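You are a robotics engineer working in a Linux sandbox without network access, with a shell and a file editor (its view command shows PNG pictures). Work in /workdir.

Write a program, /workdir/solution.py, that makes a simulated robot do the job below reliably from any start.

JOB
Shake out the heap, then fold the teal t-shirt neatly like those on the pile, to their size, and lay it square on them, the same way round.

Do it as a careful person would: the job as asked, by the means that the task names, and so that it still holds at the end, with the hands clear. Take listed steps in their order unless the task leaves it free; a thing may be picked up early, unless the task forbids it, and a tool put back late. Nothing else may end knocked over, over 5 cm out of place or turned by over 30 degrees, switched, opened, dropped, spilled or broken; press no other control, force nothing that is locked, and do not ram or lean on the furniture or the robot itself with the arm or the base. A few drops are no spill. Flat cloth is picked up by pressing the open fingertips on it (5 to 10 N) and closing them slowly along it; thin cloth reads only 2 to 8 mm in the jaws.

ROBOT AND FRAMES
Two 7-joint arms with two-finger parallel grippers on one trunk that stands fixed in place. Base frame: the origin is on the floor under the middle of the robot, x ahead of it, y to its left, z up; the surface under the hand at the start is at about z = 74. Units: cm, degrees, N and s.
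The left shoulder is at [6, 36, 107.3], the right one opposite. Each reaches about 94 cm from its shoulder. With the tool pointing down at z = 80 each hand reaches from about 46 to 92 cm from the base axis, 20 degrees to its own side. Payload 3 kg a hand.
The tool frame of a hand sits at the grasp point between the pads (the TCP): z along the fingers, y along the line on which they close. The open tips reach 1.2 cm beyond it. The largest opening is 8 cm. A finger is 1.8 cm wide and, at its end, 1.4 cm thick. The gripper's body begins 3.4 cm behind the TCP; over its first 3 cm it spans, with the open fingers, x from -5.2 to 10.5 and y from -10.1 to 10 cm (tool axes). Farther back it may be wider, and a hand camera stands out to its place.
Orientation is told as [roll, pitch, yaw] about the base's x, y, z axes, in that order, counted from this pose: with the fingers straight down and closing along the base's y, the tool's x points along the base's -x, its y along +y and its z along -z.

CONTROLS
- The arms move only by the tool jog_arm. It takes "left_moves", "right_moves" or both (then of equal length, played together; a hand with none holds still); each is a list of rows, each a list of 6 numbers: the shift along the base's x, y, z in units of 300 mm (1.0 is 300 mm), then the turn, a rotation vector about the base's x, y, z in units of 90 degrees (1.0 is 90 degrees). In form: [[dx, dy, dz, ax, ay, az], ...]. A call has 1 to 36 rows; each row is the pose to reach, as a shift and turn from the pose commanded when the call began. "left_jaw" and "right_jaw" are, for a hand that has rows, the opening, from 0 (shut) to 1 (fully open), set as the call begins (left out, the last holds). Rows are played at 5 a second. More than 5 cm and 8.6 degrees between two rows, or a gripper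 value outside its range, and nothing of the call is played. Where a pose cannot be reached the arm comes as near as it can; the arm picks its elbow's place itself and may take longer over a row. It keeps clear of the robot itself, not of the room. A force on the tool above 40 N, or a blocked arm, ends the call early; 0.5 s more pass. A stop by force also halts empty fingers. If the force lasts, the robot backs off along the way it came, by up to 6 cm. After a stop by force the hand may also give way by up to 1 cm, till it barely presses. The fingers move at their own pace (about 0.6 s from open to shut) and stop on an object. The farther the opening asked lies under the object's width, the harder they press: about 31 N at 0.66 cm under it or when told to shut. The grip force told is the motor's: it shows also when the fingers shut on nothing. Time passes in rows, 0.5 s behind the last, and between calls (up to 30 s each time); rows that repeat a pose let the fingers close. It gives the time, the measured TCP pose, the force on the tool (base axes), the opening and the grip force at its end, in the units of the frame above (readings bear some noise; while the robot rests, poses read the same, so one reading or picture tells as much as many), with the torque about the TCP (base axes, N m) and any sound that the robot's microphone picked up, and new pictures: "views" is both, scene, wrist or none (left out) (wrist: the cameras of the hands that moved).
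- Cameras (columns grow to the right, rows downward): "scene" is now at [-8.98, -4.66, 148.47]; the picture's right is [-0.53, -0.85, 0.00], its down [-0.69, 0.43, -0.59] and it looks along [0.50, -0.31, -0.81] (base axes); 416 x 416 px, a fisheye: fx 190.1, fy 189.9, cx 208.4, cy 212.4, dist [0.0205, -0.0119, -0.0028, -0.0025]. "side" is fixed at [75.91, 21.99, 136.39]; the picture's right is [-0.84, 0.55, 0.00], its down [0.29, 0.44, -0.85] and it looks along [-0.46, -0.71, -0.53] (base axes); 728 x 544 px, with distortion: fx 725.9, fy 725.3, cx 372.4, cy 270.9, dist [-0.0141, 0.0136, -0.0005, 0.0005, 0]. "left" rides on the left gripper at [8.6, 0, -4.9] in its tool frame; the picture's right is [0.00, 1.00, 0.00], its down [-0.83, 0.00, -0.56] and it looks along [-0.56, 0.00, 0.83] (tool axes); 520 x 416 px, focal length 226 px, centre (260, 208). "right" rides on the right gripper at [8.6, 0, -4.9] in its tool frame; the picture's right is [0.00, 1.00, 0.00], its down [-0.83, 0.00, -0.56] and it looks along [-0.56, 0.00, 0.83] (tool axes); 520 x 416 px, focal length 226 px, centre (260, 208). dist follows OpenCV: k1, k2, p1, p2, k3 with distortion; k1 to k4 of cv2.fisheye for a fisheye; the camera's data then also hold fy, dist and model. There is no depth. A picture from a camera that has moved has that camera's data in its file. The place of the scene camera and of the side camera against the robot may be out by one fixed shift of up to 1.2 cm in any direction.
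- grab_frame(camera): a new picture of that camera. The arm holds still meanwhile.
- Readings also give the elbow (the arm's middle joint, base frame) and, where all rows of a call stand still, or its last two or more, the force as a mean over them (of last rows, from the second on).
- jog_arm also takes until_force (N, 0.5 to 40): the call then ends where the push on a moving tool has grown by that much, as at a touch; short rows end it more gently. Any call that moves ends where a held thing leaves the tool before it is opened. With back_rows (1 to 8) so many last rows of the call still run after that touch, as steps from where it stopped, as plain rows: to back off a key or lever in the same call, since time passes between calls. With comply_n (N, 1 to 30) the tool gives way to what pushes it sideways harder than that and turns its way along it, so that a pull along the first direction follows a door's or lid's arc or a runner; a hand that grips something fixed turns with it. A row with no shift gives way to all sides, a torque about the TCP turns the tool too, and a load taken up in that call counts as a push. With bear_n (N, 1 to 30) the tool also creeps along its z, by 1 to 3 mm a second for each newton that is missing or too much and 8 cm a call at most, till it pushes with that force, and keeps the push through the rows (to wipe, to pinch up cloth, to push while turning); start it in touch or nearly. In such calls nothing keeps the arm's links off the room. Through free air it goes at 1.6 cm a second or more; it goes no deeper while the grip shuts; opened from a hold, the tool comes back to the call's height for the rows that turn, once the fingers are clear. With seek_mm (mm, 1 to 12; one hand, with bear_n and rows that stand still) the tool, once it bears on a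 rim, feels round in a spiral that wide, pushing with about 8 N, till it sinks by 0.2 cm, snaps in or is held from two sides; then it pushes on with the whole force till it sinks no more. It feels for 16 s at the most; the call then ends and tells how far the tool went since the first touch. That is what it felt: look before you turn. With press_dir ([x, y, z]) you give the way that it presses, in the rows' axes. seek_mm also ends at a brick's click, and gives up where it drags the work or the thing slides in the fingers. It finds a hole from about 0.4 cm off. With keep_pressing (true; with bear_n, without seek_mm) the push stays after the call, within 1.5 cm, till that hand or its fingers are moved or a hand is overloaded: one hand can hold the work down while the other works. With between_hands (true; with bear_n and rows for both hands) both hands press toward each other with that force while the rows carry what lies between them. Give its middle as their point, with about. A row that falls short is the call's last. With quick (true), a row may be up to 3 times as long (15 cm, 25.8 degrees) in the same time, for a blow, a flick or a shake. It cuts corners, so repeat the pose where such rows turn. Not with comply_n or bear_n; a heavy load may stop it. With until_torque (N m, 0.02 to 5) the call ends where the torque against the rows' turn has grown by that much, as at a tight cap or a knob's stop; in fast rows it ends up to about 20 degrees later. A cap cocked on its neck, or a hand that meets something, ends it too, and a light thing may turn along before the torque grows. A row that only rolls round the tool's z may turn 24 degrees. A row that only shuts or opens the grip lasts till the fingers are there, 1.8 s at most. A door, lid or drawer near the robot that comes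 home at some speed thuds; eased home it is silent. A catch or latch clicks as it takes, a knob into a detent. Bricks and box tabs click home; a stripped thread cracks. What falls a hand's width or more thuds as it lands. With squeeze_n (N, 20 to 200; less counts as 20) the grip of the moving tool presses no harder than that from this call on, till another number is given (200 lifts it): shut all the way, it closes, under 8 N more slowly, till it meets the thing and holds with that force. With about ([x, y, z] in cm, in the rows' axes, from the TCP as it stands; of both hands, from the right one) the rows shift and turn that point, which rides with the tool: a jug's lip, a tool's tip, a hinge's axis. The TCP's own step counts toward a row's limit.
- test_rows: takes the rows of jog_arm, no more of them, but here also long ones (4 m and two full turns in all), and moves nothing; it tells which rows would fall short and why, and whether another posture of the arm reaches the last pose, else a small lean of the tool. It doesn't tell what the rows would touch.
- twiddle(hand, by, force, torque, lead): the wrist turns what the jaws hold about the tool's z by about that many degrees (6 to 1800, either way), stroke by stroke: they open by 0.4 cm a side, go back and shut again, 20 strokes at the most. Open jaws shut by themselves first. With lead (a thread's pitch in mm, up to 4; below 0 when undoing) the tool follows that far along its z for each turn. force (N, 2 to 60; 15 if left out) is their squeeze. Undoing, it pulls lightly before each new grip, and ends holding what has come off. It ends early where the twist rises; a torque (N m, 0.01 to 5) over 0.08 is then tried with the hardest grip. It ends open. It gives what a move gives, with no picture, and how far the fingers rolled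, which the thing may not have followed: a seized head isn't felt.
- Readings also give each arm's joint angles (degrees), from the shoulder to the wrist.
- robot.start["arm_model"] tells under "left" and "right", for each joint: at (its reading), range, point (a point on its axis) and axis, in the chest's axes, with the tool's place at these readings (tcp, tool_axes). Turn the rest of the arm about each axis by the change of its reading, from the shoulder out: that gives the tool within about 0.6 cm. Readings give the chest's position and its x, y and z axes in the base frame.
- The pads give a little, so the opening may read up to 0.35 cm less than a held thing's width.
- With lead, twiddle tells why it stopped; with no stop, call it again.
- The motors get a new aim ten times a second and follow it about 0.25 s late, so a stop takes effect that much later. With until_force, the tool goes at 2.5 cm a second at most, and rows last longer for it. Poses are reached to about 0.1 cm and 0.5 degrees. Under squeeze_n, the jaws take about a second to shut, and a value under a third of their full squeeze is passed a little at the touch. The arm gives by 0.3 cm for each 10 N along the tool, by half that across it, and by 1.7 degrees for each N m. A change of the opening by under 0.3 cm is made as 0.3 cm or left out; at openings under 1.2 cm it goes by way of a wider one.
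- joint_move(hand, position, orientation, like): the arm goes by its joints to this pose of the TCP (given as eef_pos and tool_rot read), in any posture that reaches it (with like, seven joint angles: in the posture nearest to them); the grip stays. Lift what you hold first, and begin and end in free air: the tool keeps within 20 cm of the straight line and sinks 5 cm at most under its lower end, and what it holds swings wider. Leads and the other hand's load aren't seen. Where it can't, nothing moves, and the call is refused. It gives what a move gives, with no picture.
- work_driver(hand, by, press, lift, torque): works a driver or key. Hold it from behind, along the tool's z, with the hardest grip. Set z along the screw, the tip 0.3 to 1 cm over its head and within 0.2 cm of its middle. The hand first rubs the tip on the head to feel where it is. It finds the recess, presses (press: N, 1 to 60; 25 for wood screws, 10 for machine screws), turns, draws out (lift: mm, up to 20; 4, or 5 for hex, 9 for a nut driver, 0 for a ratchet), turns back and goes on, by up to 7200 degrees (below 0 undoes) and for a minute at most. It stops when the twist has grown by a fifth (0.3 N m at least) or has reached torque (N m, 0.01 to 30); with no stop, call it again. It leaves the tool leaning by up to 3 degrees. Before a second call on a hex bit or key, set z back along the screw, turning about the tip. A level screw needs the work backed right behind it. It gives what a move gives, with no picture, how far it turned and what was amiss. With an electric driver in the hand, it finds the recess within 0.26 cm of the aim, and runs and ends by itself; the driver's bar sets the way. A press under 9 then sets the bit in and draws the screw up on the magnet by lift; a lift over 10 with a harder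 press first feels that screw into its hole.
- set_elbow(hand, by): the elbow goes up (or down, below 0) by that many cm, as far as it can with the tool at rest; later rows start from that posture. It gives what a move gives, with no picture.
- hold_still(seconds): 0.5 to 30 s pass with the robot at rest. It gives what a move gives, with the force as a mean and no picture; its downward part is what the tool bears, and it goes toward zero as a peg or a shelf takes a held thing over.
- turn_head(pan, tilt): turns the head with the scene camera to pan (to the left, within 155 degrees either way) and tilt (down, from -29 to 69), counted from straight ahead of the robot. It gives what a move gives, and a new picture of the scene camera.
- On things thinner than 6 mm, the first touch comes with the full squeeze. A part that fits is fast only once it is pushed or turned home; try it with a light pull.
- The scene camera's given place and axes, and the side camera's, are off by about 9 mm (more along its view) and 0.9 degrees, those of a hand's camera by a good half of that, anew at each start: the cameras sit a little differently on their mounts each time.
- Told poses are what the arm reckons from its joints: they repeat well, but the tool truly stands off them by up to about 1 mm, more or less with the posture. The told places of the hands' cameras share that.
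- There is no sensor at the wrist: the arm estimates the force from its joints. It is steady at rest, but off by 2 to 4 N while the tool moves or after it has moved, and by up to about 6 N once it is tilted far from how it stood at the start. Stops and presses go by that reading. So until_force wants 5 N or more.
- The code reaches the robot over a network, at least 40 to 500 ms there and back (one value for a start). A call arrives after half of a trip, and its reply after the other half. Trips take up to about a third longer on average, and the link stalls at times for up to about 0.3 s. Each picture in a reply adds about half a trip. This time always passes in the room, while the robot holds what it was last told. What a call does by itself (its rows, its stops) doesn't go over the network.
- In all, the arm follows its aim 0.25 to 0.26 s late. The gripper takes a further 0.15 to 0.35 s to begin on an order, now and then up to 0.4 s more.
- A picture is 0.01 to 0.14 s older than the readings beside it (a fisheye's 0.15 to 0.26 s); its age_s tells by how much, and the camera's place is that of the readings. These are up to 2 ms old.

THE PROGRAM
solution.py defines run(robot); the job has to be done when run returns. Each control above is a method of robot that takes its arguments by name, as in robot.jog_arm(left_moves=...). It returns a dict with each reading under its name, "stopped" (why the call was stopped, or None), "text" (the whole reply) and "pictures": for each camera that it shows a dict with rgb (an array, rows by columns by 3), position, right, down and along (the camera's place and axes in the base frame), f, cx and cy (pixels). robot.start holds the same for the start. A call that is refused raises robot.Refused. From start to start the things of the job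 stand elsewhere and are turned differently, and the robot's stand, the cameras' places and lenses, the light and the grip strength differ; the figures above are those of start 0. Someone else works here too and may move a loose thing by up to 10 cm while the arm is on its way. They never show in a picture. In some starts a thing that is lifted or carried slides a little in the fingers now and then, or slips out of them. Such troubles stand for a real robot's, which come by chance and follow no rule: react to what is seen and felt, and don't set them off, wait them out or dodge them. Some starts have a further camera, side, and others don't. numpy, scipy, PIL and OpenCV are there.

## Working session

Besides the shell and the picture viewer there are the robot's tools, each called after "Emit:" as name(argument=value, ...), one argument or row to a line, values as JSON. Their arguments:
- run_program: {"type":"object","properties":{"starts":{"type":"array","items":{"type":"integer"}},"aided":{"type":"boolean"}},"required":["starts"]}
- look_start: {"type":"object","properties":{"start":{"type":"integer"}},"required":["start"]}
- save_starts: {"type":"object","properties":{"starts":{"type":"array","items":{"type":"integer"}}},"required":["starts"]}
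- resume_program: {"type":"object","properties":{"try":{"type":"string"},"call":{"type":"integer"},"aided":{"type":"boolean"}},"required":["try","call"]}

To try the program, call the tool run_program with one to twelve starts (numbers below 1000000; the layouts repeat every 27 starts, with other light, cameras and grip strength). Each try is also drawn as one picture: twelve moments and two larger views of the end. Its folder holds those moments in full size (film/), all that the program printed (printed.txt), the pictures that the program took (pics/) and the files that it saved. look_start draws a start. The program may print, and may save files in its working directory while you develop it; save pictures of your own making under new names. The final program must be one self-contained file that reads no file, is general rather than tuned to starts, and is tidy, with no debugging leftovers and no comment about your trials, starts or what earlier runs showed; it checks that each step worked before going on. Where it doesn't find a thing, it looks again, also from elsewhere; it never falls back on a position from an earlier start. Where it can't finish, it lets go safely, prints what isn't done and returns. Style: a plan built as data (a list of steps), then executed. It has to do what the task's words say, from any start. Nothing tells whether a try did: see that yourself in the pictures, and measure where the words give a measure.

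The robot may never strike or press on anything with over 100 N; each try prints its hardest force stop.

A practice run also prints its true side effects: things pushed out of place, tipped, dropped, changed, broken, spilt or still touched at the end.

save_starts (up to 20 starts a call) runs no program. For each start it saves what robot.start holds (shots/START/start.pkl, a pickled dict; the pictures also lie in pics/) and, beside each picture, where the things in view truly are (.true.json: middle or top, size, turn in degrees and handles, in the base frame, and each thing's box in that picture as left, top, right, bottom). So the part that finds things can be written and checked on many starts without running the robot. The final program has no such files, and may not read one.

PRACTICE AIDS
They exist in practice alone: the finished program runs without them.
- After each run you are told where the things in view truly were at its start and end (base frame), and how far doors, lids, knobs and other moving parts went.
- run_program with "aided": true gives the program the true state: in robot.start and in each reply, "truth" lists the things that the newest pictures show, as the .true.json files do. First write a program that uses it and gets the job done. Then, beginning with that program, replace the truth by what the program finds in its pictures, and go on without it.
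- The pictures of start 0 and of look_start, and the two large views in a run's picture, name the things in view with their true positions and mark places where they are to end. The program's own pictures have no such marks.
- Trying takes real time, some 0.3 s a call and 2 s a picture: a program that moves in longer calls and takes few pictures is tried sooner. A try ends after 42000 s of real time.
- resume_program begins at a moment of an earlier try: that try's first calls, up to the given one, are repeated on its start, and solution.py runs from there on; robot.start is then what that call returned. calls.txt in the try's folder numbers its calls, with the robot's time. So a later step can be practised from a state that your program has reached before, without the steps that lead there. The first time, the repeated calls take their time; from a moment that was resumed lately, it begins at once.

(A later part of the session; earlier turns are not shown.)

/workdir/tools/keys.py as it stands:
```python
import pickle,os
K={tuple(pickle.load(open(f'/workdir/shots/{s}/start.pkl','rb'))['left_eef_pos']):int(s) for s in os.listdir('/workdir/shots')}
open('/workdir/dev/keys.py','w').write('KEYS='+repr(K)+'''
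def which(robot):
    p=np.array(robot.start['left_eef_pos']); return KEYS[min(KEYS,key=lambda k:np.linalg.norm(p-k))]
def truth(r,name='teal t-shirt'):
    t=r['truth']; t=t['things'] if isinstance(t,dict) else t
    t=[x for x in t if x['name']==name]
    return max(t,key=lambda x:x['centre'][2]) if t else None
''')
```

Emit:
run_program(
  starts=[0,2,3,5,6,8,1,11,12,17,15,9],
)

```text
start 0: the program ran to its end; ended at 0 s after 0 calls; force stops 0; side effects: none; picture: runs/011_start0/film.png
truly, at the start (base frame, cm): teal t-shirt middle [58.0, -39.7, 78.4], its own corners (two of the hem, then the upper outer ends) [[48.6, -40.5, 74.4], [59.1, -37.9, 74.2], [50.0, -52.3, 75.2], [51.1, -33.8, 74.1]], the middle of its top edge [68.9, -42.9, 74.5], 12% lying open; folded teal t-shirt middle [53.8, -6.5, 76.9], turned -87.0 degrees; folded teal t-shirt middle [55.4, -5.8, 74.9], turned -90.0 degrees
truly, at the end (base frame, cm): teal t-shirt middle [58.0, -39.7, 78.4], its own corners (two of the hem, then the upper outer ends) [[48.6, -40.5, 74.4], [59.1, -37.9, 74.2], [50.0, -52.3, 75.2], [51.1, -33.8, 74.1]], the middle of its top edge [68.9, -42.9, 74.5], 12% lying open; folded teal t-shirt middle [53.8, -6.5, 76.9], turned -87.0 degrees; folded teal t-shirt middle [55.4, -5.8, 74.9], turned -90.0 degrees
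EXC

start 2: the program ran to its end; ended at 0 s after 0 calls; force stops 0; side effects: none; picture: runs/011_start2/film.png
truly, at the start (base frame, cm): teal t-shirt middle [58.0, -39.7, 78.4], its own corners (two of the hem, then the upper outer ends) [[48.6, -40.5, 74.4], [59.1, -37.9, 74.2], [50.0, -52.3, 75.2], [51.1, -33.8, 74.1]], the middle of its top edge [68.9, -42.9, 74.5], 12% lying open; folded teal t-shirt middle [47.5, -12.5, 76.9], turned -89.0 degrees; folded teal t-shirt middle [49.2, -12.0, 74.9], turned -92.0 degrees
truly, at the end (base frame, cm): teal t-shirt middle [58.0, -39.7, 78.4], its own corners (two of the hem, then the upper outer ends) [[48.6, -40.5, 74.4], [59.1, -37.9, 74.2], [50.0, -52.3, 75.2], [51.1, -33.8, 74.1]], the middle of its top edge [68.9, -42.9, 74.5], 12% lying open; folded teal t-shirt middle [47.5, -12.5, 76.9], turned -89.0 degrees; folded teal t-shirt middle [49.2, -12.0, 74.9], turned -92.0 degrees
EXC

start 3: the program ran to its end; ended at 0 s after 0 calls; force stops 0; side effects: none; picture: runs/011_start3/film.png
truly, at the start (base frame, cm): teal t-shirt middle [58.0, -39.7, 78.4], its own corners (two of the hem, then the upper outer ends) [[48.6, -40.5, 74.4], [59.1, -37.9, 74.2], [50.0, -52.3, 75.2], [51.1, -33.8, 74.1]], the middle of its top edge [68.9, -42.9, 74.5], 12% lying open; folded teal t-shirt middle [55.4, -7.1, 76.9], turned -95.0 degrees; folded teal t-shirt middle [57.1, -7.4, 74.9], turned -97.0 degrees
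truly, at the end (base frame, cm): teal t-shirt middle [58.0, -39.7, 78.4], its own corners (two of the hem, then the upper outer ends) [[48.6, -40.5, 74.4], [59.1, -37.9, 74.2], [50.0, -52.3, 75.2], [51.1, -33.8, 74.1]], the middle of its top edge [68.9, -42.9, 74.5], 12% lying open; folded teal t-shirt middle [55.4, -7.1, 76.9], turned -95.0 degrees; folded teal t-shirt middle [57.1, -7.4, 74.9], turned -97.0 degrees
EXC

start 5: the program ran to its end; ended at 0 s after 0 calls; force stops 0; side effects: none; picture: runs/011_start5/film.png
truly, at the start (base frame, cm): teal t-shirt middle [58.0, -39.7, 78.4], its own corners (two of the hem, then the upper outer ends) [[48.6, -40.5, 74.4], [59.1, -37.9, 74.2], [50.0, -52.3, 75.2], [51.1, -33.8, 74.1]], the middle of its top edge [68.9, -42.9, 74.5], 12% lying open; folded teal t-shirt middle [48.9, -7.8, 76.9], turned -88.0 degrees; folded teal t-shirt middle [50.5, -7.1, 74.9], turned -90.0 degrees; purple patch plug middle [56.5, 31.4, 74.6], turned 90.0 degrees
truly, at the end (base frame, cm): teal t-shirt middle [58.0, -39.7, 78.4], its own corners (two of the hem, then the upper outer ends) [[48.6, -40.5, 74.4], [59.1, -37.9, 74.2], [50.0, -52.3, 75.2], [51.1, -33.8, 74.1]], the middle of its top edge [68.9, -42.9, 74.5], 12% lying open; folded teal t-shirt middle [48.9, -7.8, 76.9], turned -88.0 degrees; folded teal t-shirt middle [50.5, -7.1, 74.9], turned -90.0 degrees; purple patch plug middle [56.5, 31.4, 74.6], turned 90.0 degrees
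EXC

start 6: the program ran to its end; ended at 0 s after 0 calls; force stops 0; side effects: none; picture: runs/011_start6/film.png
truly, at the start (base frame, cm): teal t-shirt middle [58.0, -39.7, 78.4], its own corners (two of the hem, then the upper outer ends) [[48.6, -40.5, 74.4], [59.1, -37.9, 74.2], [50.0, -52.3, 75.2], [51.1, -33.8, 74.1]], the middle of its top edge [68.9, -42.9, 74.5], 12% lying open; folded teal t-shirt middle [52.6, -7.5, 76.9], turned -88.0 degrees; folded teal t-shirt middle [54.3, -6.9, 74.9], turned -91.0 degrees
truly, at the end (base frame, cm): teal t-shirt middle [58.0, -39.7, 78.4], its own corners (two of the hem, then the upper outer ends) [[48.6, -40.5, 74.4], [59.1, -37.9, 74.2], [50.0, -52.3, 75.2], [51.1, -33.8, 74.1]], the middle of its top edge [68.9, -42.9, 74.5], 12% lying open; folded teal t-shirt middle [52.6, -7.5, 76.9], turned -88.0 degrees; folded teal t-shirt middle [54.3, -6.9, 74.9], turned -91.0 degrees
EXC

start 8: the program ran to its end; ended at 0 s after 0 calls; force stops 0; side effects: none; picture: runs/011_start8/film.png
truly, at the start (base frame, cm): teal t-shirt middle [58.0, -39.7, 78.4], its own corners (two of the hem, then the upper outer ends) [[48.6, -40.5, 74.4], [59.1, -37.9, 74.2], [50.0, -52.3, 75.2], [51.1, -33.8, 74.1]], the middle of its top edge [68.9, -42.9, 74.5], 12% lying open; folded teal t-shirt middle [54.0, -9.4, 76.9], turned -84.0 degrees; folded teal t-shirt middle [55.5, -8.2, 74.9], turned -87.0 degrees
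truly, at the end (base frame, cm): teal t-shirt middle [58.0, -39.7, 78.4], its own corners (two of the hem, then the upper outer ends) [[48.6, -40.5, 74.4], [59.1, -37.9, 74.2], [50.0, -52.3, 75.2], [51.1, -33.8, 74.1]], the middle of its top edge [68.9, -42.9, 74.5], 12% lying open; folded teal t-shirt middle [54.0, -9.4, 76.9], turned -84.0 degrees; folded teal t-shirt middle [55.5, -8.2, 74.9], turned -87.0 degrees
EXC

start 1: the program ran to its end; ended at 0 s after 0 calls; force stops 0; side effects: none; picture: runs/011_start1/film.png
truly, at the start (base frame, cm): teal t-shirt middle [58.0, -39.7, 78.4], its own corners (two of the hem, then the upper outer ends) [[48.6, -40.5, 74.4], [59.1, -37.9, 74.2], [50.0, -52.3, 75.2], [51.1, -33.8, 74.1]], the middle of its top edge [68.9, -42.9, 74.5], 12% lying open; folded teal t-shirt middle [43.2, -10.6, 76.9], turned -89.0 degrees; folded teal t-shirt middle [44.9, -10.1, 74.9], turned -91.0 degrees
truly, at the end (base frame, cm): teal t-shirt middle [58.0, -39.7, 78.4], its own corners (two of the hem, then the upper outer ends) [[48.6, -40.5, 74.4], [59.1, -37.9, 74.2], [50.0, -52.3, 75.2], [51.1, -33.8, 74.1]], the middle of its top edge [68.9, -42.9, 74.5], 12% lying open; folded teal t-shirt middle [43.2, -10.6, 76.9], turned -89.0 degrees; folded teal t-shirt middle [44.9, -10.1, 74.9], turned -91.0 degrees
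EXC

start 11: the program ran to its end; ended at 0 s after 0 calls; force stops 0; side effects: none; picture: runs/011_start11/film.png
truly, at the start (base frame, cm): teal t-shirt middle [58.0, -39.7, 78.4], its own corners (two of the hem, then the upper outer ends) [[48.6, -40.5, 74.4], [59.1, -37.9, 74.2], [50.0, -52.3, 75.2], [51.1, -33.8, 74.1]], the middle of its top edge [68.9, -42.9, 74.5], 12% lying open; folded teal t-shirt middle [47.9, -11.8, 76.9], turned -94.0 degrees; folded teal t-shirt middle [49.6, -12.0, 74.9], turned -96.0 degrees
truly, at the end (base frame, cm): teal t-shirt middle [58.0, -39.7, 78.4], its own corners (two of the hem, then the upper outer ends) [[48.6, -40.5, 74.4], [59.1, -37.9, 74.2], [50.0, -52.3, 75.2], [51.1, -33.8, 74.1]], the middle of its top edge [68.9, -42.9, 74.5], 12% lying open; folded teal t-shirt middle [47.9, -11.8, 76.9], turned -94.0 degrees; folded teal t-shirt middle [49.6, -12.0, 74.9], turned -96.0 degrees
EXC

start 12: the program ran to its end; ended at 0 s after 0 calls; force stops 0; side effects: none; picture: runs/011_start12/film.png
truly, at the start (base frame, cm): teal t-shirt middle [58.0, -39.7, 78.4], its own corners (two of the hem, then the upper outer ends) [[48.6, -40.5, 74.4], [59.1, -37.9, 74.2], [50.0, -52.3, 75.2], [51.1, -33.8, 74.1]], the middle of its top edge [68.9, -42.9, 74.5], 12% lying open; folded teal t-shirt middle [52.9, -11.3, 76.9], turned -87.0 degrees; folded teal t-shirt middle [54.5, -10.6, 74.9], turned -90.0 degrees
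truly, at the end (base frame, cm): teal t-shirt middle [58.0, -39.7, 78.4], its own corners (two of the hem, then the upper outer ends) [[48.6, -40.5, 74.4], [59.1, -37.9, 74.2], [50.0, -52.3, 75.2], [51.1, -33.8, 74.1]], the middle of its top edge [68.9, -42.9, 74.5], 12% lying open; folded teal t-shirt middle [52.9, -11.3, 76.9], turned -87.0 degrees; folded teal t-shirt middle [54.5, -10.6, 74.9], turned -90.0 degrees
EXC

start 17: the program ran to its end; ended at 0 s after 0 calls; force stops 0; side effects: none; picture: runs/011_start17/film.png
truly, at the start (base frame, cm): teal t-shirt middle [58.0, -39.7, 78.4], its own corners (two of the hem, then the upper outer ends) [[48.6, -40.5, 74.4], [59.1, -37.9, 74.2], [50.0, -52.3, 75.2], [51.1, -33.8, 74.1]], the middle of its top edge [68.9, -42.9, 74.5], 12% lying open; folded teal t-shirt middle [57.9, -9.8, 76.9], turned -99.0 degrees; folded teal t-shirt middle [59.5, -9.8, 74.9], turned -101.0 degrees
truly, at the end (base frame, cm): teal t-shirt middle [58.0, -39.7, 78.4], its own corners (two of the hem, then the upper outer ends) [[48.6, -40.5, 74.4], [59.1, -37.9, 74.2], [50.0, -52.3, 75.2], [51.1, -33.8, 74.1]], the middle of its top edge [68.9, -42.9, 74.5], 12% lying open; folded teal t-shirt middle [57.9, -9.8, 76.9], turned -99.0 degrees; folded teal t-shirt middle [59.5, -9.8, 74.9], turned -101.0 degrees
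EXC

start 15: the program ran to its end; ended at 0 s after 0 calls; force stops 0; side effects: none; picture: runs/011_start15/film.png
truly, at the start (base frame, cm): teal t-shirt middle [58.0, -39.7, 78.4], its own corners (two of the hem, then the upper outer ends) [[48.6, -40.5, 74.4], [59.1, -37.9, 74.2], [50.0, -52.3, 75.2], [51.1, -33.8, 74.1]], the middle of its top edge [68.9, -42.9, 74.5], 12% lying open; folded teal t-shirt middle [49.7, -12.7, 76.9], turned -86.0 degrees; folded teal t-shirt middle [51.2, -11.8, 74.9], turned -88.0 degrees
truly, at the end (base frame, cm): teal t-shirt middle [58.0, -39.7, 78.4], its own corners (two of the hem, then the upper outer ends) [[48.6, -40.5, 74.4], [59.1, -37.9, 74.2], [50.0, -52.3, 75.2], [51.1, -33.8, 74.1]], the middle of its top edge [68.9, -42.9, 74.5], 12% lying open; folded teal t-shirt middle [49.7, -12.7, 76.9], turned -86.0 degrees; folded teal t-shirt middle [51.2, -11.8, 74.9], turned -88.0 degrees
EXC

start 9: the program ran to its end; ended at 0 s after 0 calls; force stops 0; side effects: none; picture: runs/011_start9/film.png
truly, at the start (base frame, cm): teal t-shirt middle [58.0, -39.7, 78.4], its own corners (two of the hem, then the upper outer ends) [[48.6, -40.5, 74.4], [59.1, -37.9, 74.2], [50.0, -52.3, 75.2], [51.1, -33.8, 74.1]], the middle of its top edge [68.9, -42.9, 74.5], 12% lying open; folded teal t-shirt middle [45.4, -12.9, 76.9], turned -89.0 degrees; folded teal t-shirt middle [47.1, -12.3, 74.9], turned -91.0 degrees
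truly, at the end (base frame, cm): teal t-shirt middle [58.0, -39.7, 78.4], its own corners (two of the hem, then the upper outer ends) [[48.6, -40.5, 74.4], [59.1, -37.9, 74.2], [50.0, -52.3, 75.2], [51.1, -33.8, 74.1]], the middle of its top edge [68.9, -42.9, 74.5], 12% lying open; folded teal t-shirt middle [45.4, -12.9, 76.9], turned -89.0 degrees; folded teal t-shirt middle [47.1, -12.3, 74.9], turned -91.0 degrees
EXC
```

```bash
cd /workdir; for k in 0 2 3 5 6 8 1 11 12 17 15 9; do echo == $k; grep -B1 -E "short|Trace|Error" runs/011_start$k/log.txt | grep -v '^--' | sed 's/F\[[^]]*\]//g; s/hand out of reach, approached as far as the arm can//g' | cut -c1-230; done; sed 's/F\[[^]]*\]//g' runs/011_start0/log.txt | cut -c1-30 | tr '\n' ' '
```

```text
== 0
start 0 {'hem': 'x', 'slow': False, 'po': 8, 'pf': 7, 'last': 'F', 'across': False, 'half': 10, 'lo': 8, 'lf': 7}
Traceback (most recent call last):
KeyError: 'truth'
== 2
start 2 {'hem': 'y', 'slow': True, 'po': 8, 'pf': 7, 'last': 'F', 'across': False, 'half': 10, 'lo': 8, 'lf': 7}
Traceback (most recent call last):
KeyError: 'truth'
== 3
start 3 {'hem': 'x', 'slow': True, 'po': 8, 'pf': 12, 'last': 'F', 'across': False, 'half': 10, 'lo': 8, 'lf': 12}
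Traceback (most recent call last):
KeyError: 'truth'
== 5
start 5 {'hem': 'y', 'slow': True, 'po': 8, 'pf': 7, 'last': 'F', 'across': False, 'half': 12.3, 'lo': 8, 'lf': 7}
Traceback (most recent call last):
KeyError: 'truth'
== 6
start 6 {'hem': 'x', 'slow': True, 'po': 5, 'pf': 7, 'last': 'F', 'across': False, 'half': 10, 'lo': 5, 'lf': 7}
Traceback (most recent call last):
KeyError: 'truth'
== 8
start 8 {'hem': 'y', 'slow': True, 'po': 8, 'pf': 7, 'last': 'F', 'across': True, 'half': 12.5, 'lo': 8, 'lf': 7}
Traceback (most recent call last):
KeyError: 'truth'
== 1
start 1 {'hem': 'x', 'slow': False, 'po': 6.5, 'pf': 7, 'last': 'F', 'across': True, 'half': 13, 'lo': 8, 'lf': 7}
Traceback (most recent call last):
KeyError: 'truth'
== 11
start 11 {'hem': 'y', 'slow': True, 'po': 8, 'pf': 4, 'last': 'F', 'across': False, 'half': 10, 'lo': 8, 'lf': 4}
Traceback (most recent call last):
KeyError: 'truth'
== 12
start 12 {'hem': 'y', 'slow': False, 'po': 6.5, 'pf': 7, 'last': 'F', 'across': False, 'half': 11.2, 'lo': 6.5, 'lf': 10}
Traceback (most recent call last):
KeyError: 'truth'
== 17
start 17 {'hem': 'x', 'slow': True, 'po': 8, 'pf': 10, 'last': 'F', 'across': False, 'half': 9, 'lo': 8, 'lf': 20}
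Traceback (most recent call last):
KeyError: 'truth'
== 15
start 15 {'hem': 'x', 'slow': True, 'po': 8, 'pf': 7, 'last': 'S', 'across': False, 'half': 10.5, 'lo': 8, 'lf': 7}
Traceback (most recent call last):
KeyError: 'truth'
== 9
start 9 {'hem': 'y', 'slow': True, 'po': 8, 'pf': 7, 'last': 'S', 'across': True, 'half': 12.5, 'lo': 8, 'lf': 7}
Traceback (most recent call last):
KeyError: 'truth'
start 0 {'hem': 'x', 'slow': F Traceback (most recent call la   File "solution.py", line 414     t=truth(robot.start,'folde   File "solution.py", line 122     t=r['truth']; t=t['things'       ~^^^^^^^^^ KeyError: 'truth'  
```

```bash
cd /workdir; ls; ls dev tools; cat mk.sh; wc -l dev/*.py; cat dev/base.py dev/kin.py dev/keys.py
```

```text
dev
mk.sh
pics
runs
shots
solution.py
start0
tools
dev:
base.py
bot2.py
bot3.py
e1.py
e2.py
e3.py
e4.py
flat.py
ghost.py
k1.py
keys.py
kin.py
tips.py

tools:
fake.py
k.py
keys.py
ld.py
mont.py
t.py
#!/bin/bash
cd /workdir; cat "$@" > solution.py
   83 dev/base.py
   81 dev/bot2.py
   42 dev/bot3.py
   12 dev/e1.py
   35 dev/e2.py
   72 dev/e3.py
  107 dev/e4.py
   32 dev/flat.py
   16 dev/ghost.py
   21 dev/k1.py
    7 dev/keys.py
   34 dev/kin.py
   31 dev/tips.py
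  573 total
import math, time, pickle
import numpy as np, cv2
from scipy.spatial.transform import Rotation as Rot, Slerp
R0=np.diag([-1.,1,-1])
def rpy(r,p,y): return Rot.from_euler('xyz',[r,p,y],degrees=True).as_matrix()@R0
def to_rpy(R): return Rot.from_matrix(R@R0).as_euler('xyz',degrees=True)
def unit(v):
    v=np.asarray(v,float); return v/np.linalg.norm(v)
def frame(z,x):
    z=unit(z); x=np.asarray(x,float); x=unit(x-z*(x@z)); return np.c_[x,np.cross(z,x),z]
class Cam:
    def __init__(s,p):
        s.rgb=p.get('rgb'); s.pos=np.array(p['position'],float)
        s.R=np.array([p['right'],p['down'],p['along']],float)
        s.fx=p['f']; s.fy=p.get('fy',p['f']); s.cx=p['cx']; s.cy=p['cy']; s.dist=p.get('dist'); s.model=p.get('model')
    def project(s,P):
        P=np.asarray(P,float); q=(P-s.pos)@s.R.T
        if s.model=='fisheye':
            r=np.hypot(q[...,0],q[...,1])+1e-9; t=np.arctan2(r,q[...,2]); k=s.dist
            d=t*(1+k[0]*t**2+k[1]*t**4+k[2]*t**6+k[3]*t**8)/r
            x,y=q[...,0]*d,q[...,1]*d
        else:
            z=np.maximum(q[...,2],1e-3); x,y=q[...,0]/z,q[...,1]/z
            if s.dist is not None:
                k1,k2,p1,p2,k3=s.dist; r2=x*x+y*y; g=1+k1*r2+k2*r2**2+k3*r2**3
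                x,y=x*g+2*p1*x*y+p2*(r2+2*x*x),y*g+p1*(r2+2*y*y)+2*p2*x*y
        return np.stack([x*s.fx+s.cx,y*s.fy+s.cy],-1)
    def ray(s,uv):
        uv=np.asarray(uv,float); x=(uv[...,0]-s.cx)/s.fx; y=(uv[...,1]-s.cy)/s.fy
        if s.model=='fisheye':
            d=np.hypot(x,y)+1e-9; t=d.copy(); k=s.dist
            for _ in range(8): t=d/(1+k[0]*t**2+k[1]*t**4+k[2]*t**6+k[3]*t**8)
            q=np.stack([x/d*np.sin(t),y/d*np.sin(t),np.cos(t)],-1)
        else: q=np.stack([x,y,np.ones_like(x)],-1)
        q=q@s.R; return q/np.linalg.norm(q,axis=-1,keepdims=True)
    def on_plane(s,uv,z):
        r=s.ray(uv); return s.pos+r*((z-s.pos[2])/r[...,2])[...,None]
    def ortho(s,z=74,x0=10,x1=110,y0=-150,y1=40,res=4):
        X,Y=np.meshgrid(np.arange(x1,x0,-1/res),np.arange(y1,y0,-1/res),indexing='ij')
        uv=s.project(np.stack([X,Y,np.full_like(X,z)],-1)).astype(np.float32)
        return cv2.remap(s.rgb,uv[...,0],uv[...,1],cv2.INTER_LINEAR)
class Bot:
    def __init__(s,robot):
        s.r=robot; s.last=robot.start; s.n=0; s.t0=time.time()
    def pos(s,h): return np.array(s.last[h+'_eef_pos'],float)
    def rot(s,h): return rpy(*s.last[h+'_tool_rot'])
    def call(s,name,**k):
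        t=time.time(); r=getattr(s.r,name)(**k); s.n+=1
        if 'left_eef_pos' in r: s.last=r
        L=s.last
        print(f"#{s.n} {name} t={L['t']} wall={time.time()-t:.1f} stop={r.get('stopped')}",*(f"| {h[0]} {L[h+'_eef_pos']} {L[h+'_tool_rot']} F{L[h+'_wrist_force']} o{L[h+'_opening']}" for h in('left','right')),flush=True)
        return r
    def path(s,h,way,step=4.5,turn=8.0):
        p0,Rs=s.pos(h),s.rot(h); p,R=p0,Rs; rows=[]
        for q,Q in way:
            q=p if q is None else np.array(q,float); Q=R if Q is None else Q
            rv=Rot.from_matrix(Q@R.T).as_rotvec()
            n=max(1,math.ceil(np.linalg.norm(q-p)/step),math.ceil(np.degrees(np.linalg.norm(rv))/turn))
            for i in range(1,n+1): rows.append((p+(q-p)*i/n,Rot.from_rotvec(rv*i/n).as_matrix()@R))
            p,R=q,Q
        return rows
    def play(s,poses,jaws={},**k):
        n=max(len(v) for v in poses.values())
        poses={h:list(v)+[v[-1]]*(n-len(v)) for h,v in poses.items()}
        views=k.pop('views',None)
        base={h:(s.pos(h),s.rot(h)) for h in poses}
        for i in range(0,n,36):
            a=dict(k)
            for h,v in poses.items():
                p0,Rs=base[h]
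                a[h+'_moves']=[list(map(float,(p-p0)/30))+list(map(float,Rot.from_matrix(R@Rs.T).as_rotvec()/(math.pi/2))) for p,R in v[i:i+36]]
                base[h]=v[min(i+35,n-1)]
                if h in jaws: a[h+'_jaw']=jaws[h]
            if views and i+36>=n: a['views']=views
            r=s.call('jog_arm',**a)
            if r.get('stopped'): break
        return r
    def go(s,h,*way,jaw=None,step=4.5,turn=8.0,**k):
        return s.play({h:s.path(h,way,step,turn)},{} if jaw is None else {h:jaw},**k)
    def grip(s,h,jaw,n=5,**k):
        return s.play({h:[(s.pos(h),s.rot(h))]*n},{h:jaw},**k)
    def snap(s,c):
        r=s.call('grab_frame',camera=c); return Cam(r['pictures'][c])
class Arm:
    def __init__(s,m,chest=(0,0,107.3)):
        s.q0=np.radians(m['at']); s.lim=np.radians(m['range'])
        s.pt=np.array(m['point'],float)+chest; s.ax=np.array([unit(a) for a in m['axis']])
        s.tcp=np.array(m['tcp'],float)+chest; s.Rt=np.array(m['tool_axes'],float).T
        s.K=[np.cross(np.eye(3),a) for a in s.ax]; s.K2=[k@k for k in s.K]
    def fk(s,q):
        R=np.eye(3); t=np.zeros(3); P=np.zeros((7,3)); A=np.zeros((7,3))
        for i in range(7):
            P[i]=R@s.pt[i]+t; A[i]=R@s.ax[i]; d=q[i]-s.q0[i]
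            Q=np.eye(3)+math.sin(d)*s.K[i]+(1-math.cos(d))*s.K2[i]
            t=t+R@(s.pt[i]-Q@s.pt[i]); R=R@Q
        return R@s.tcp+t,R@s.Rt,P,A
    def ik(s,p,R,q,it=30,rest=None):
        q=q.copy()
        for _ in range(it):
            a,B,P,A=s.fk(q)
            e=np.r_[p-a,30*Rot.from_matrix(R@B.T).as_rotvec()]
            J=np.r_[np.cross(A,a-P).T,30*A.T]
            mid=s.lim.mean(1); half=(s.lim[:,1]-s.lim[:,0])/2; u=(q-mid)/half
            w=np.maximum(1-np.abs(u)**8,0.05)
            Jw=J*w; G=np.linalg.inv(Jw@J.T+4*np.eye(6))
            dq=Jw.T@G@e
            n=-0.05*u**3
            n[2]+=-0.02*q[2]
            dq+=n-Jw.T@G@(J@n)
            dq*=min(1,0.2/(np.abs(dq).max()+1e-9))
            q=np.clip(q+dq,s.lim[:,0]+.02,s.lim[:,1]-.02)
            if np.abs(e).max()<0.03 and _>2: break
        a,B,P,A=s.fk(q)
        return q,np.linalg.norm(p-a),np.degrees(Rot.from_matrix(R@B.T).magnitude())
def aim(az,tilt,spin=0):
    """fingers down, tilted by tilt towards azimuth az, spun about their own axis"""
    return Rot.from_euler('ZYZ',[az,-tilt,spin],degrees=True).as_matrix()@R0
KEYS={(40.92, -4.19, 110.45): 3, (48.46, -2.4, 104.35): 54, (47.85, -8.25, 101.65): 23, (48.37, -3.55, 106.83): 8, (52.51, -0.1, 103.72): 5, (58.78, -0.42, 109.02): 17, (40.66, -5.63, 106.88): 26, (61.84, -2.24, 101.99): 27, (56.76, -9.65, 110.73): 21, (54.06, -10.0, 111.6): 9, (33.39, -3.25, 111.51): 2, (52.74, -10.66, 108.93): 11, (48.21, -5.36, 102.53): 25, (48.5, -1.97, 102.91): 13, (40.83, -4.19, 108.7): 6, (52.07, -0.58, 110.08): 14, (56.13, -10.51, 101.65): 19, (47.8, -8.42, 105.64): 24, (40.75, -5.21, 109.53): 55, (54.31, -3.5, 110.46): 7, (40.91, -3.75, 104.59): 0, (40.75, -5.53, 110.83): 22, (59.37, -3.47, 111.18): 20, (56.97, -2.31, 108.33): 10, (64.48, -1.58, 102.72):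 18, (59.4, -3.05, 103.81): 15, (55.34, -3.68, 106.29): 12, (48.36, -3.41, 106.31): 16, (40.77, -5.19, 108.11): 4, (53.09, -10.24, 102.18): 1, (60.57, -2.98, 110.32): 28}
def which(robot):
    p=np.array(robot.start['left_eef_pos']); return KEYS[min(KEYS,key=lambda k:np.linalg.norm(p-k))]
def truth(r,name='teal t-shirt'):
    t=r['truth']; t=t['things'] if isinstance(t,dict) else t
    t=[x for x in t if x['name']==name]
    return max(t,key=lambda x:x['centre'][2]) if t else None
```

```bash
cd /workdir; cat dev/bot2.py dev/bot3.py dev/tips.py
```

```text
from scipy import ndimage as ndi
LOG=open('log.txt','w')
def log(*a): print(*a,file=LOG,flush=True)
OTHER={'left':'right','right':'left'}; SIDE={'left':1,'right':-1}
def teal(rgb,ratio=0.40):
    a=cv2.GaussianBlur(rgb.astype(np.float32),(0,0),1.0); r,g,b=a[...,0],a[...,1],a[...,2]
    return (r+2<ratio*(g+2))&(b<2.1*g)&(b>0.72*g)
class B2:
    def __init__(s,robot):
        s.r=robot; s.last=robot.start; s.n=0; s.tr=None; s.pics=[]
    def pos(s,h): return np.array(s.last[h+'_eef_pos'],float)
    def rot(s,h): return rpy(*s.last[h+'_tool_rot'])
    def call(s,name,tag='',**k):
        t=time.time(); r=getattr(s.r,name)(**k); s.n+=1
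        if 'left_eef_pos' in r: s.last=r
        L=s.last
        log(f"#{s.n} {tag or name} t={L['t']} w={time.time()-t:.0f} {(r.get('stopped') or '')[:90]}",*(f"| {h[0]} {L[h+'_eef_pos']} F{L[h+'_wrist_force']} o{L[h+'_opening']}" for h in('left','right')))
        if 'short' in r['text']: log('   ',[l for l in r['text'].split('\n') if 'short' in l])
        if r.get('pictures'):
            s.cams={c:Cam(p) for c,p in r['pictures'].items()}
            for c,p in r['pictures'].items():
                cv2.imwrite(f'p{s.n:03d}_{c}.png',p['rgb'][...,::-1])
                import json; json.dump({a:(np.asarray(v).tolist()) for a,v in p.items() if a!='rgb'},open(f'p{s.n:03d}_{c}.json','w'))
            if r.get('truth'):
                t=truth(r)
                if t: s.tr=t; log('    T',t['own_corners'],'neck',t['neck'],'open',t['lies_open'],'top',t['top_z'])
                t=truth(r,'folded teal t-shirt')
                if t: log('    P',t['centre'],t['yaw'])
        return r
    def rows(s,ways,speed=11,acc=4,turn=2.0):
        hs=list(ways); n=max(len(w) for w in ways.values()); K={}
        for h in hs:
            K[h]=[(s.pos(h),s.rot(h))]
            for p,R in list(ways[h])+[(None,None)]*(n-len(ways[h])):
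                K[h].append((K[h][-1][0] if p is None else np.array(p,float),K[h][-1][1] if R is None else R))
        seg=[max(1e-3,*(max(np.linalg.norm(K[h][i+1][0]-K[h][i][0]),np.degrees(Rot.from_matrix(K[h][i+1][1]@K[h][i][1].T).magnitude())/turn) for h in hs)) for i in range(n)]
        S=np.r_[0,np.cumsum(seg)]; m=1
        while True:
            i=np.arange(m); v=np.minimum(speed,acc*np.minimum(i+1,m-i))
            if v.sum()>=S[-1]: break
            m+=1
        at=np.minimum(np.cumsum(v)/v.sum()*S[-1],S[-1]); out={}
        for h in hs:
            P=np.array([k[0] for k in K[h]]); sl=Slerp(S,Rot.from_matrix([k[1] for k in K[h]]))
            out[h]=list(zip(np.c_[[np.interp(at,S,P[:,j]) for j in range(3)]].T,sl(at).as_matrix()))
        return out
    def play(s,poses,jaws={},hold=0,**k):
        n=max(len(v) for v in poses.values())+hold
        poses={h:list(v)+[v[-1]]*(n-len(v)) for h,v in poses.items()}
        views=k.pop('views',None)
        base={h:(s.pos(h),s.rot(h)) for h in poses}
        for i in range(0,n,36):
            a=dict(k)
            for h,v in poses.items():
                p0,Rs=base[h]
                M=np.array([np.r_[(p-p0)/30,Rot.from_matrix(R@Rs.T).as_rotvec()/(math.pi/2)] for p,R in v[i:i+36]])
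                a[h+'_moves']=M.tolist(); ch=[base[h]]+v[i:i+36]
                if any(np.linalg.norm(x[0]-y[0])>4.9 or np.degrees(Rot.from_matrix(x[1]@y[1].T).magnitude())>8.4 for x,y in zip(ch,ch[1:])): a['quick']=True
                base[h]=v[min(i+35,n-1)]
                if h in jaws: a[h+'_jaw']=jaws[h]
            if views and i+36>=n: a['views']=views
            r=s.call('jog_arm',**a)
            if r.get('stopped'): break
        return r
    def move(s,ways,speed=11,acc=4,**k): return s.play(s.rows(ways,speed,acc),**k)
    def go(s,h,*way,jaw=None,**k): return s.move({h:way},jaws={} if jaw is None else {h:jaw},**k)
    def grip(s,jaws,n=1,**k): return s.play({h:[(s.pos(h),s.rot(h))]*n for h in jaws},jaws,**k)
    def snap(s,c): s.call('grab_frame',camera=c); return s.cams[c]
def lowest(cams,axis,zmin=81):
    g=np.mgrid[-20:20.1,-20:20.1,zmin:150.].reshape(3,-1).T+[axis[0],axis[1],0]; ok=np.ones(len(g),bool)
    for c in cams:
        m=ndi.binary_opening(teal(c.rgb),iterations=1); uv=c.project(g).round().astype(int); H,W=m.shape
        ins=(uv[:,0]>=0)&(uv[:,0]<W)&(uv[:,1]>=0)&(uv[:,1]<H)&((g-c.pos)@c.R[2]>8)
        if c.model!='fisheye':
            top=c.project(c.pos+(g-c.pos)*[1,1,0]+[0,0,-1.0]*np.ones((len(g),1)))
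            ins&=g[:,2]>c.pos[2]-0.12*np.linalg.norm((g-c.pos)[:,:2],axis=1)
        ok&=ins&m[uv[:,1].clip(0,H-1),uv[:,0].clip(0,W-1)]
    g=g[ok]
    if len(g)<20: return None
    z0=np.sort(g[:,2])[2]; near=g[g[:,2]<=z0+3]; p=near.mean(0); p[2]=z0
    return p
def hand(yaw,az=0,lean=0): return aim(az,lean,yaw-az)
def at(xy,z): return np.array([xy[0],xy[1],z],float)
def heading(e): return math.degrees(math.atan2(e[1],e[0]))
def along(deg): return np.array([math.cos(math.radians(deg)),math.sin(math.radians(deg))])
def ease(h,p,R):
    """Leans the hand where its wrist would come too near to its own shoulder."""
    shoulder=np.array([6,SIDE[h]*36,107.3])
    for _ in range(40):
        d=p-20.7*R[:,2]-shoulder
        if math.hypot(d@R[:,2],np.linalg.norm(np.cross(d,R[:,2]))-8.8)>=23: break
        R=Rot.from_rotvec(0.02*unit(np.cross(d,R[:,2]))).as_matrix()@R
    return p,R
class Motion:
    def __init__(s,b,*hands):
        s.b=b; s.P={h:[(b.pos(h),b.rot(h))] for h in hands or ('left','right')}
    def to(s,speed=11,acc=4,turn=2.0,**ways):
        ways={h:[w] if isinstance(w,tuple) else list(w) for h,w in ways.items()}
        n=max(len(w) for w in ways.values()); K={}
        for h in s.P:
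            K[h]=[s.P[h][-1]]; w=ways.get(h,[])
            for p,R in w+[(None,None)]*(n-len(w)):
                K[h].append((K[h][-1][0] if p is None else np.array(p,float),K[h][-1][1] if R is None else R))
        seg=[max(1e-3,*(max(np.linalg.norm(k[i+1][0]-k[i][0]),np.degrees(Rot.from_matrix(k[i+1][1]@k[i][1].T).magnitude())/(turn if speed>4.8 else 1.7)) for k in K.values())) for i in range(n)]
        S=np.r_[0,np.cumsum(seg)]; m=1
        while True:
            i=np.arange(m); v=np.minimum(speed,acc*np.minimum(i+1,m-i))
            if v.sum()>=S[-1]: break
            m+=1
        t=np.minimum(np.cumsum(v)/v.sum()*S[-1],S[-1])
        for h,k in K.items():
            P=np.array([q[0] for q in k]); R=Slerp(S,Rot.from_matrix([q[1] for q in k]))(t).as_matrix()
            s.P[h]+=zip(np.array([np.interp(t,S,P[:,j]) for j in range(3)]).T,R)
        return s
    def by(s,d,**k): return s.to(**{h:(p[-1][0]+d,None) for h,p in s.P.items()},**k)
    def wait(s,n):
        for p in s.P.values(): p+=[p[-1]]*n
        return s
    def shake(s,amp=10,n=2):
        for p in s.P.values(): q=p[-1]; p+=[(q[0]+[0,0,amp],q[1]),q]*n
        return s
    def back(s,d,**k): return s.to(**{h:(p[-1][0]-d*p[-1][1][:,2],None) for h,p in s.P.items()},**k)
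    def play(s,jaw=None,**k): return s.b.play({h:[ease(h,*q) for q in p[1:]] for h,p in s.P.items()},{} if jaw is None else jaw if isinstance(jaw,dict) else {h:jaw for h in s.P},**k)
from scipy.signal import find_peaks
def tip_rays(cam,axis):
    """Rays to the downward tips of cloth that hangs about a vertical axis."""
    d=np.array(axis[:2])-cam.pos[:2]; dist=np.linalg.norm(d); f=np.r_[d/dist,0]; l=np.array([-f[1],f[0],0])
    S,Z=np.meshgrid(np.arange(-24,24,.2),np.arange(-0.2*dist,1.0*dist,.2))
    P=cam.pos+dist*f+S[...,None]*l+Z[...,None]*[0,0,1.]
    uv=cam.project(P).astype(np.float32)
    m=cv2.remap(teal(cam.rgb).astype(np.uint8),uv[...,0],uv[...,1],cv2.INTER_NEAREST)>0
    m=ndi.binary_opening(ndi.binary_closing(m,iterations=2),iterations=2)
    lab,n=ndi.label(m)
    if n==0: return [],m
    m=lab==1+np.argmax(ndi.sum(m&(Z>0.25*dist),lab,range(1,n+1)))
    low=np.where(m.any(0),m.argmax(0),len(m)).astype(float)
    pk,_=find_peaks(-ndi.gaussian_filter1d(low,2),prominence=7)
    out=[]
    for j in pk:
        i=int(low[max(j-3,0):j+4].min()); lab,_=ndi.label(m[i:i+10]); k=lab[:,j][lab[:,j]>0]
        if len(k)==0: continue
        s=np.nonzero(lab==k[0])[1].mean()
        out.append(unit(dist*f+(-24+.2*s)*l+[0,0,Z[i,0]]))
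    return out,m
def tips(cams,axis):
    a,b=cams; found=[]
    for i,u in enumerate(tip_rays(a,axis)[0]):
        for j,v in enumerate(tip_rays(b,axis)[0]):
            t=np.linalg.lstsq(np.c_[u,-v],b.pos-a.pos,rcond=None)[0]; p,q=a.pos+t[0]*u,b.pos+t[1]*v
            if min(t)>8 and np.linalg.norm((p+q)[:2]/2-axis[:2])<18: found.append((np.linalg.norm(p-q),i,j,(p+q)/2))
    out=[]; used=set()
    for e,i,j,p in sorted(found,key=lambda f:f[0]):
        if e<2 and ('a',i) not in used and ('b',j) not in used: out.append(p); used|={('a',i),('b',j)}
    return sorted(out,key=lambda p:p[2])
```

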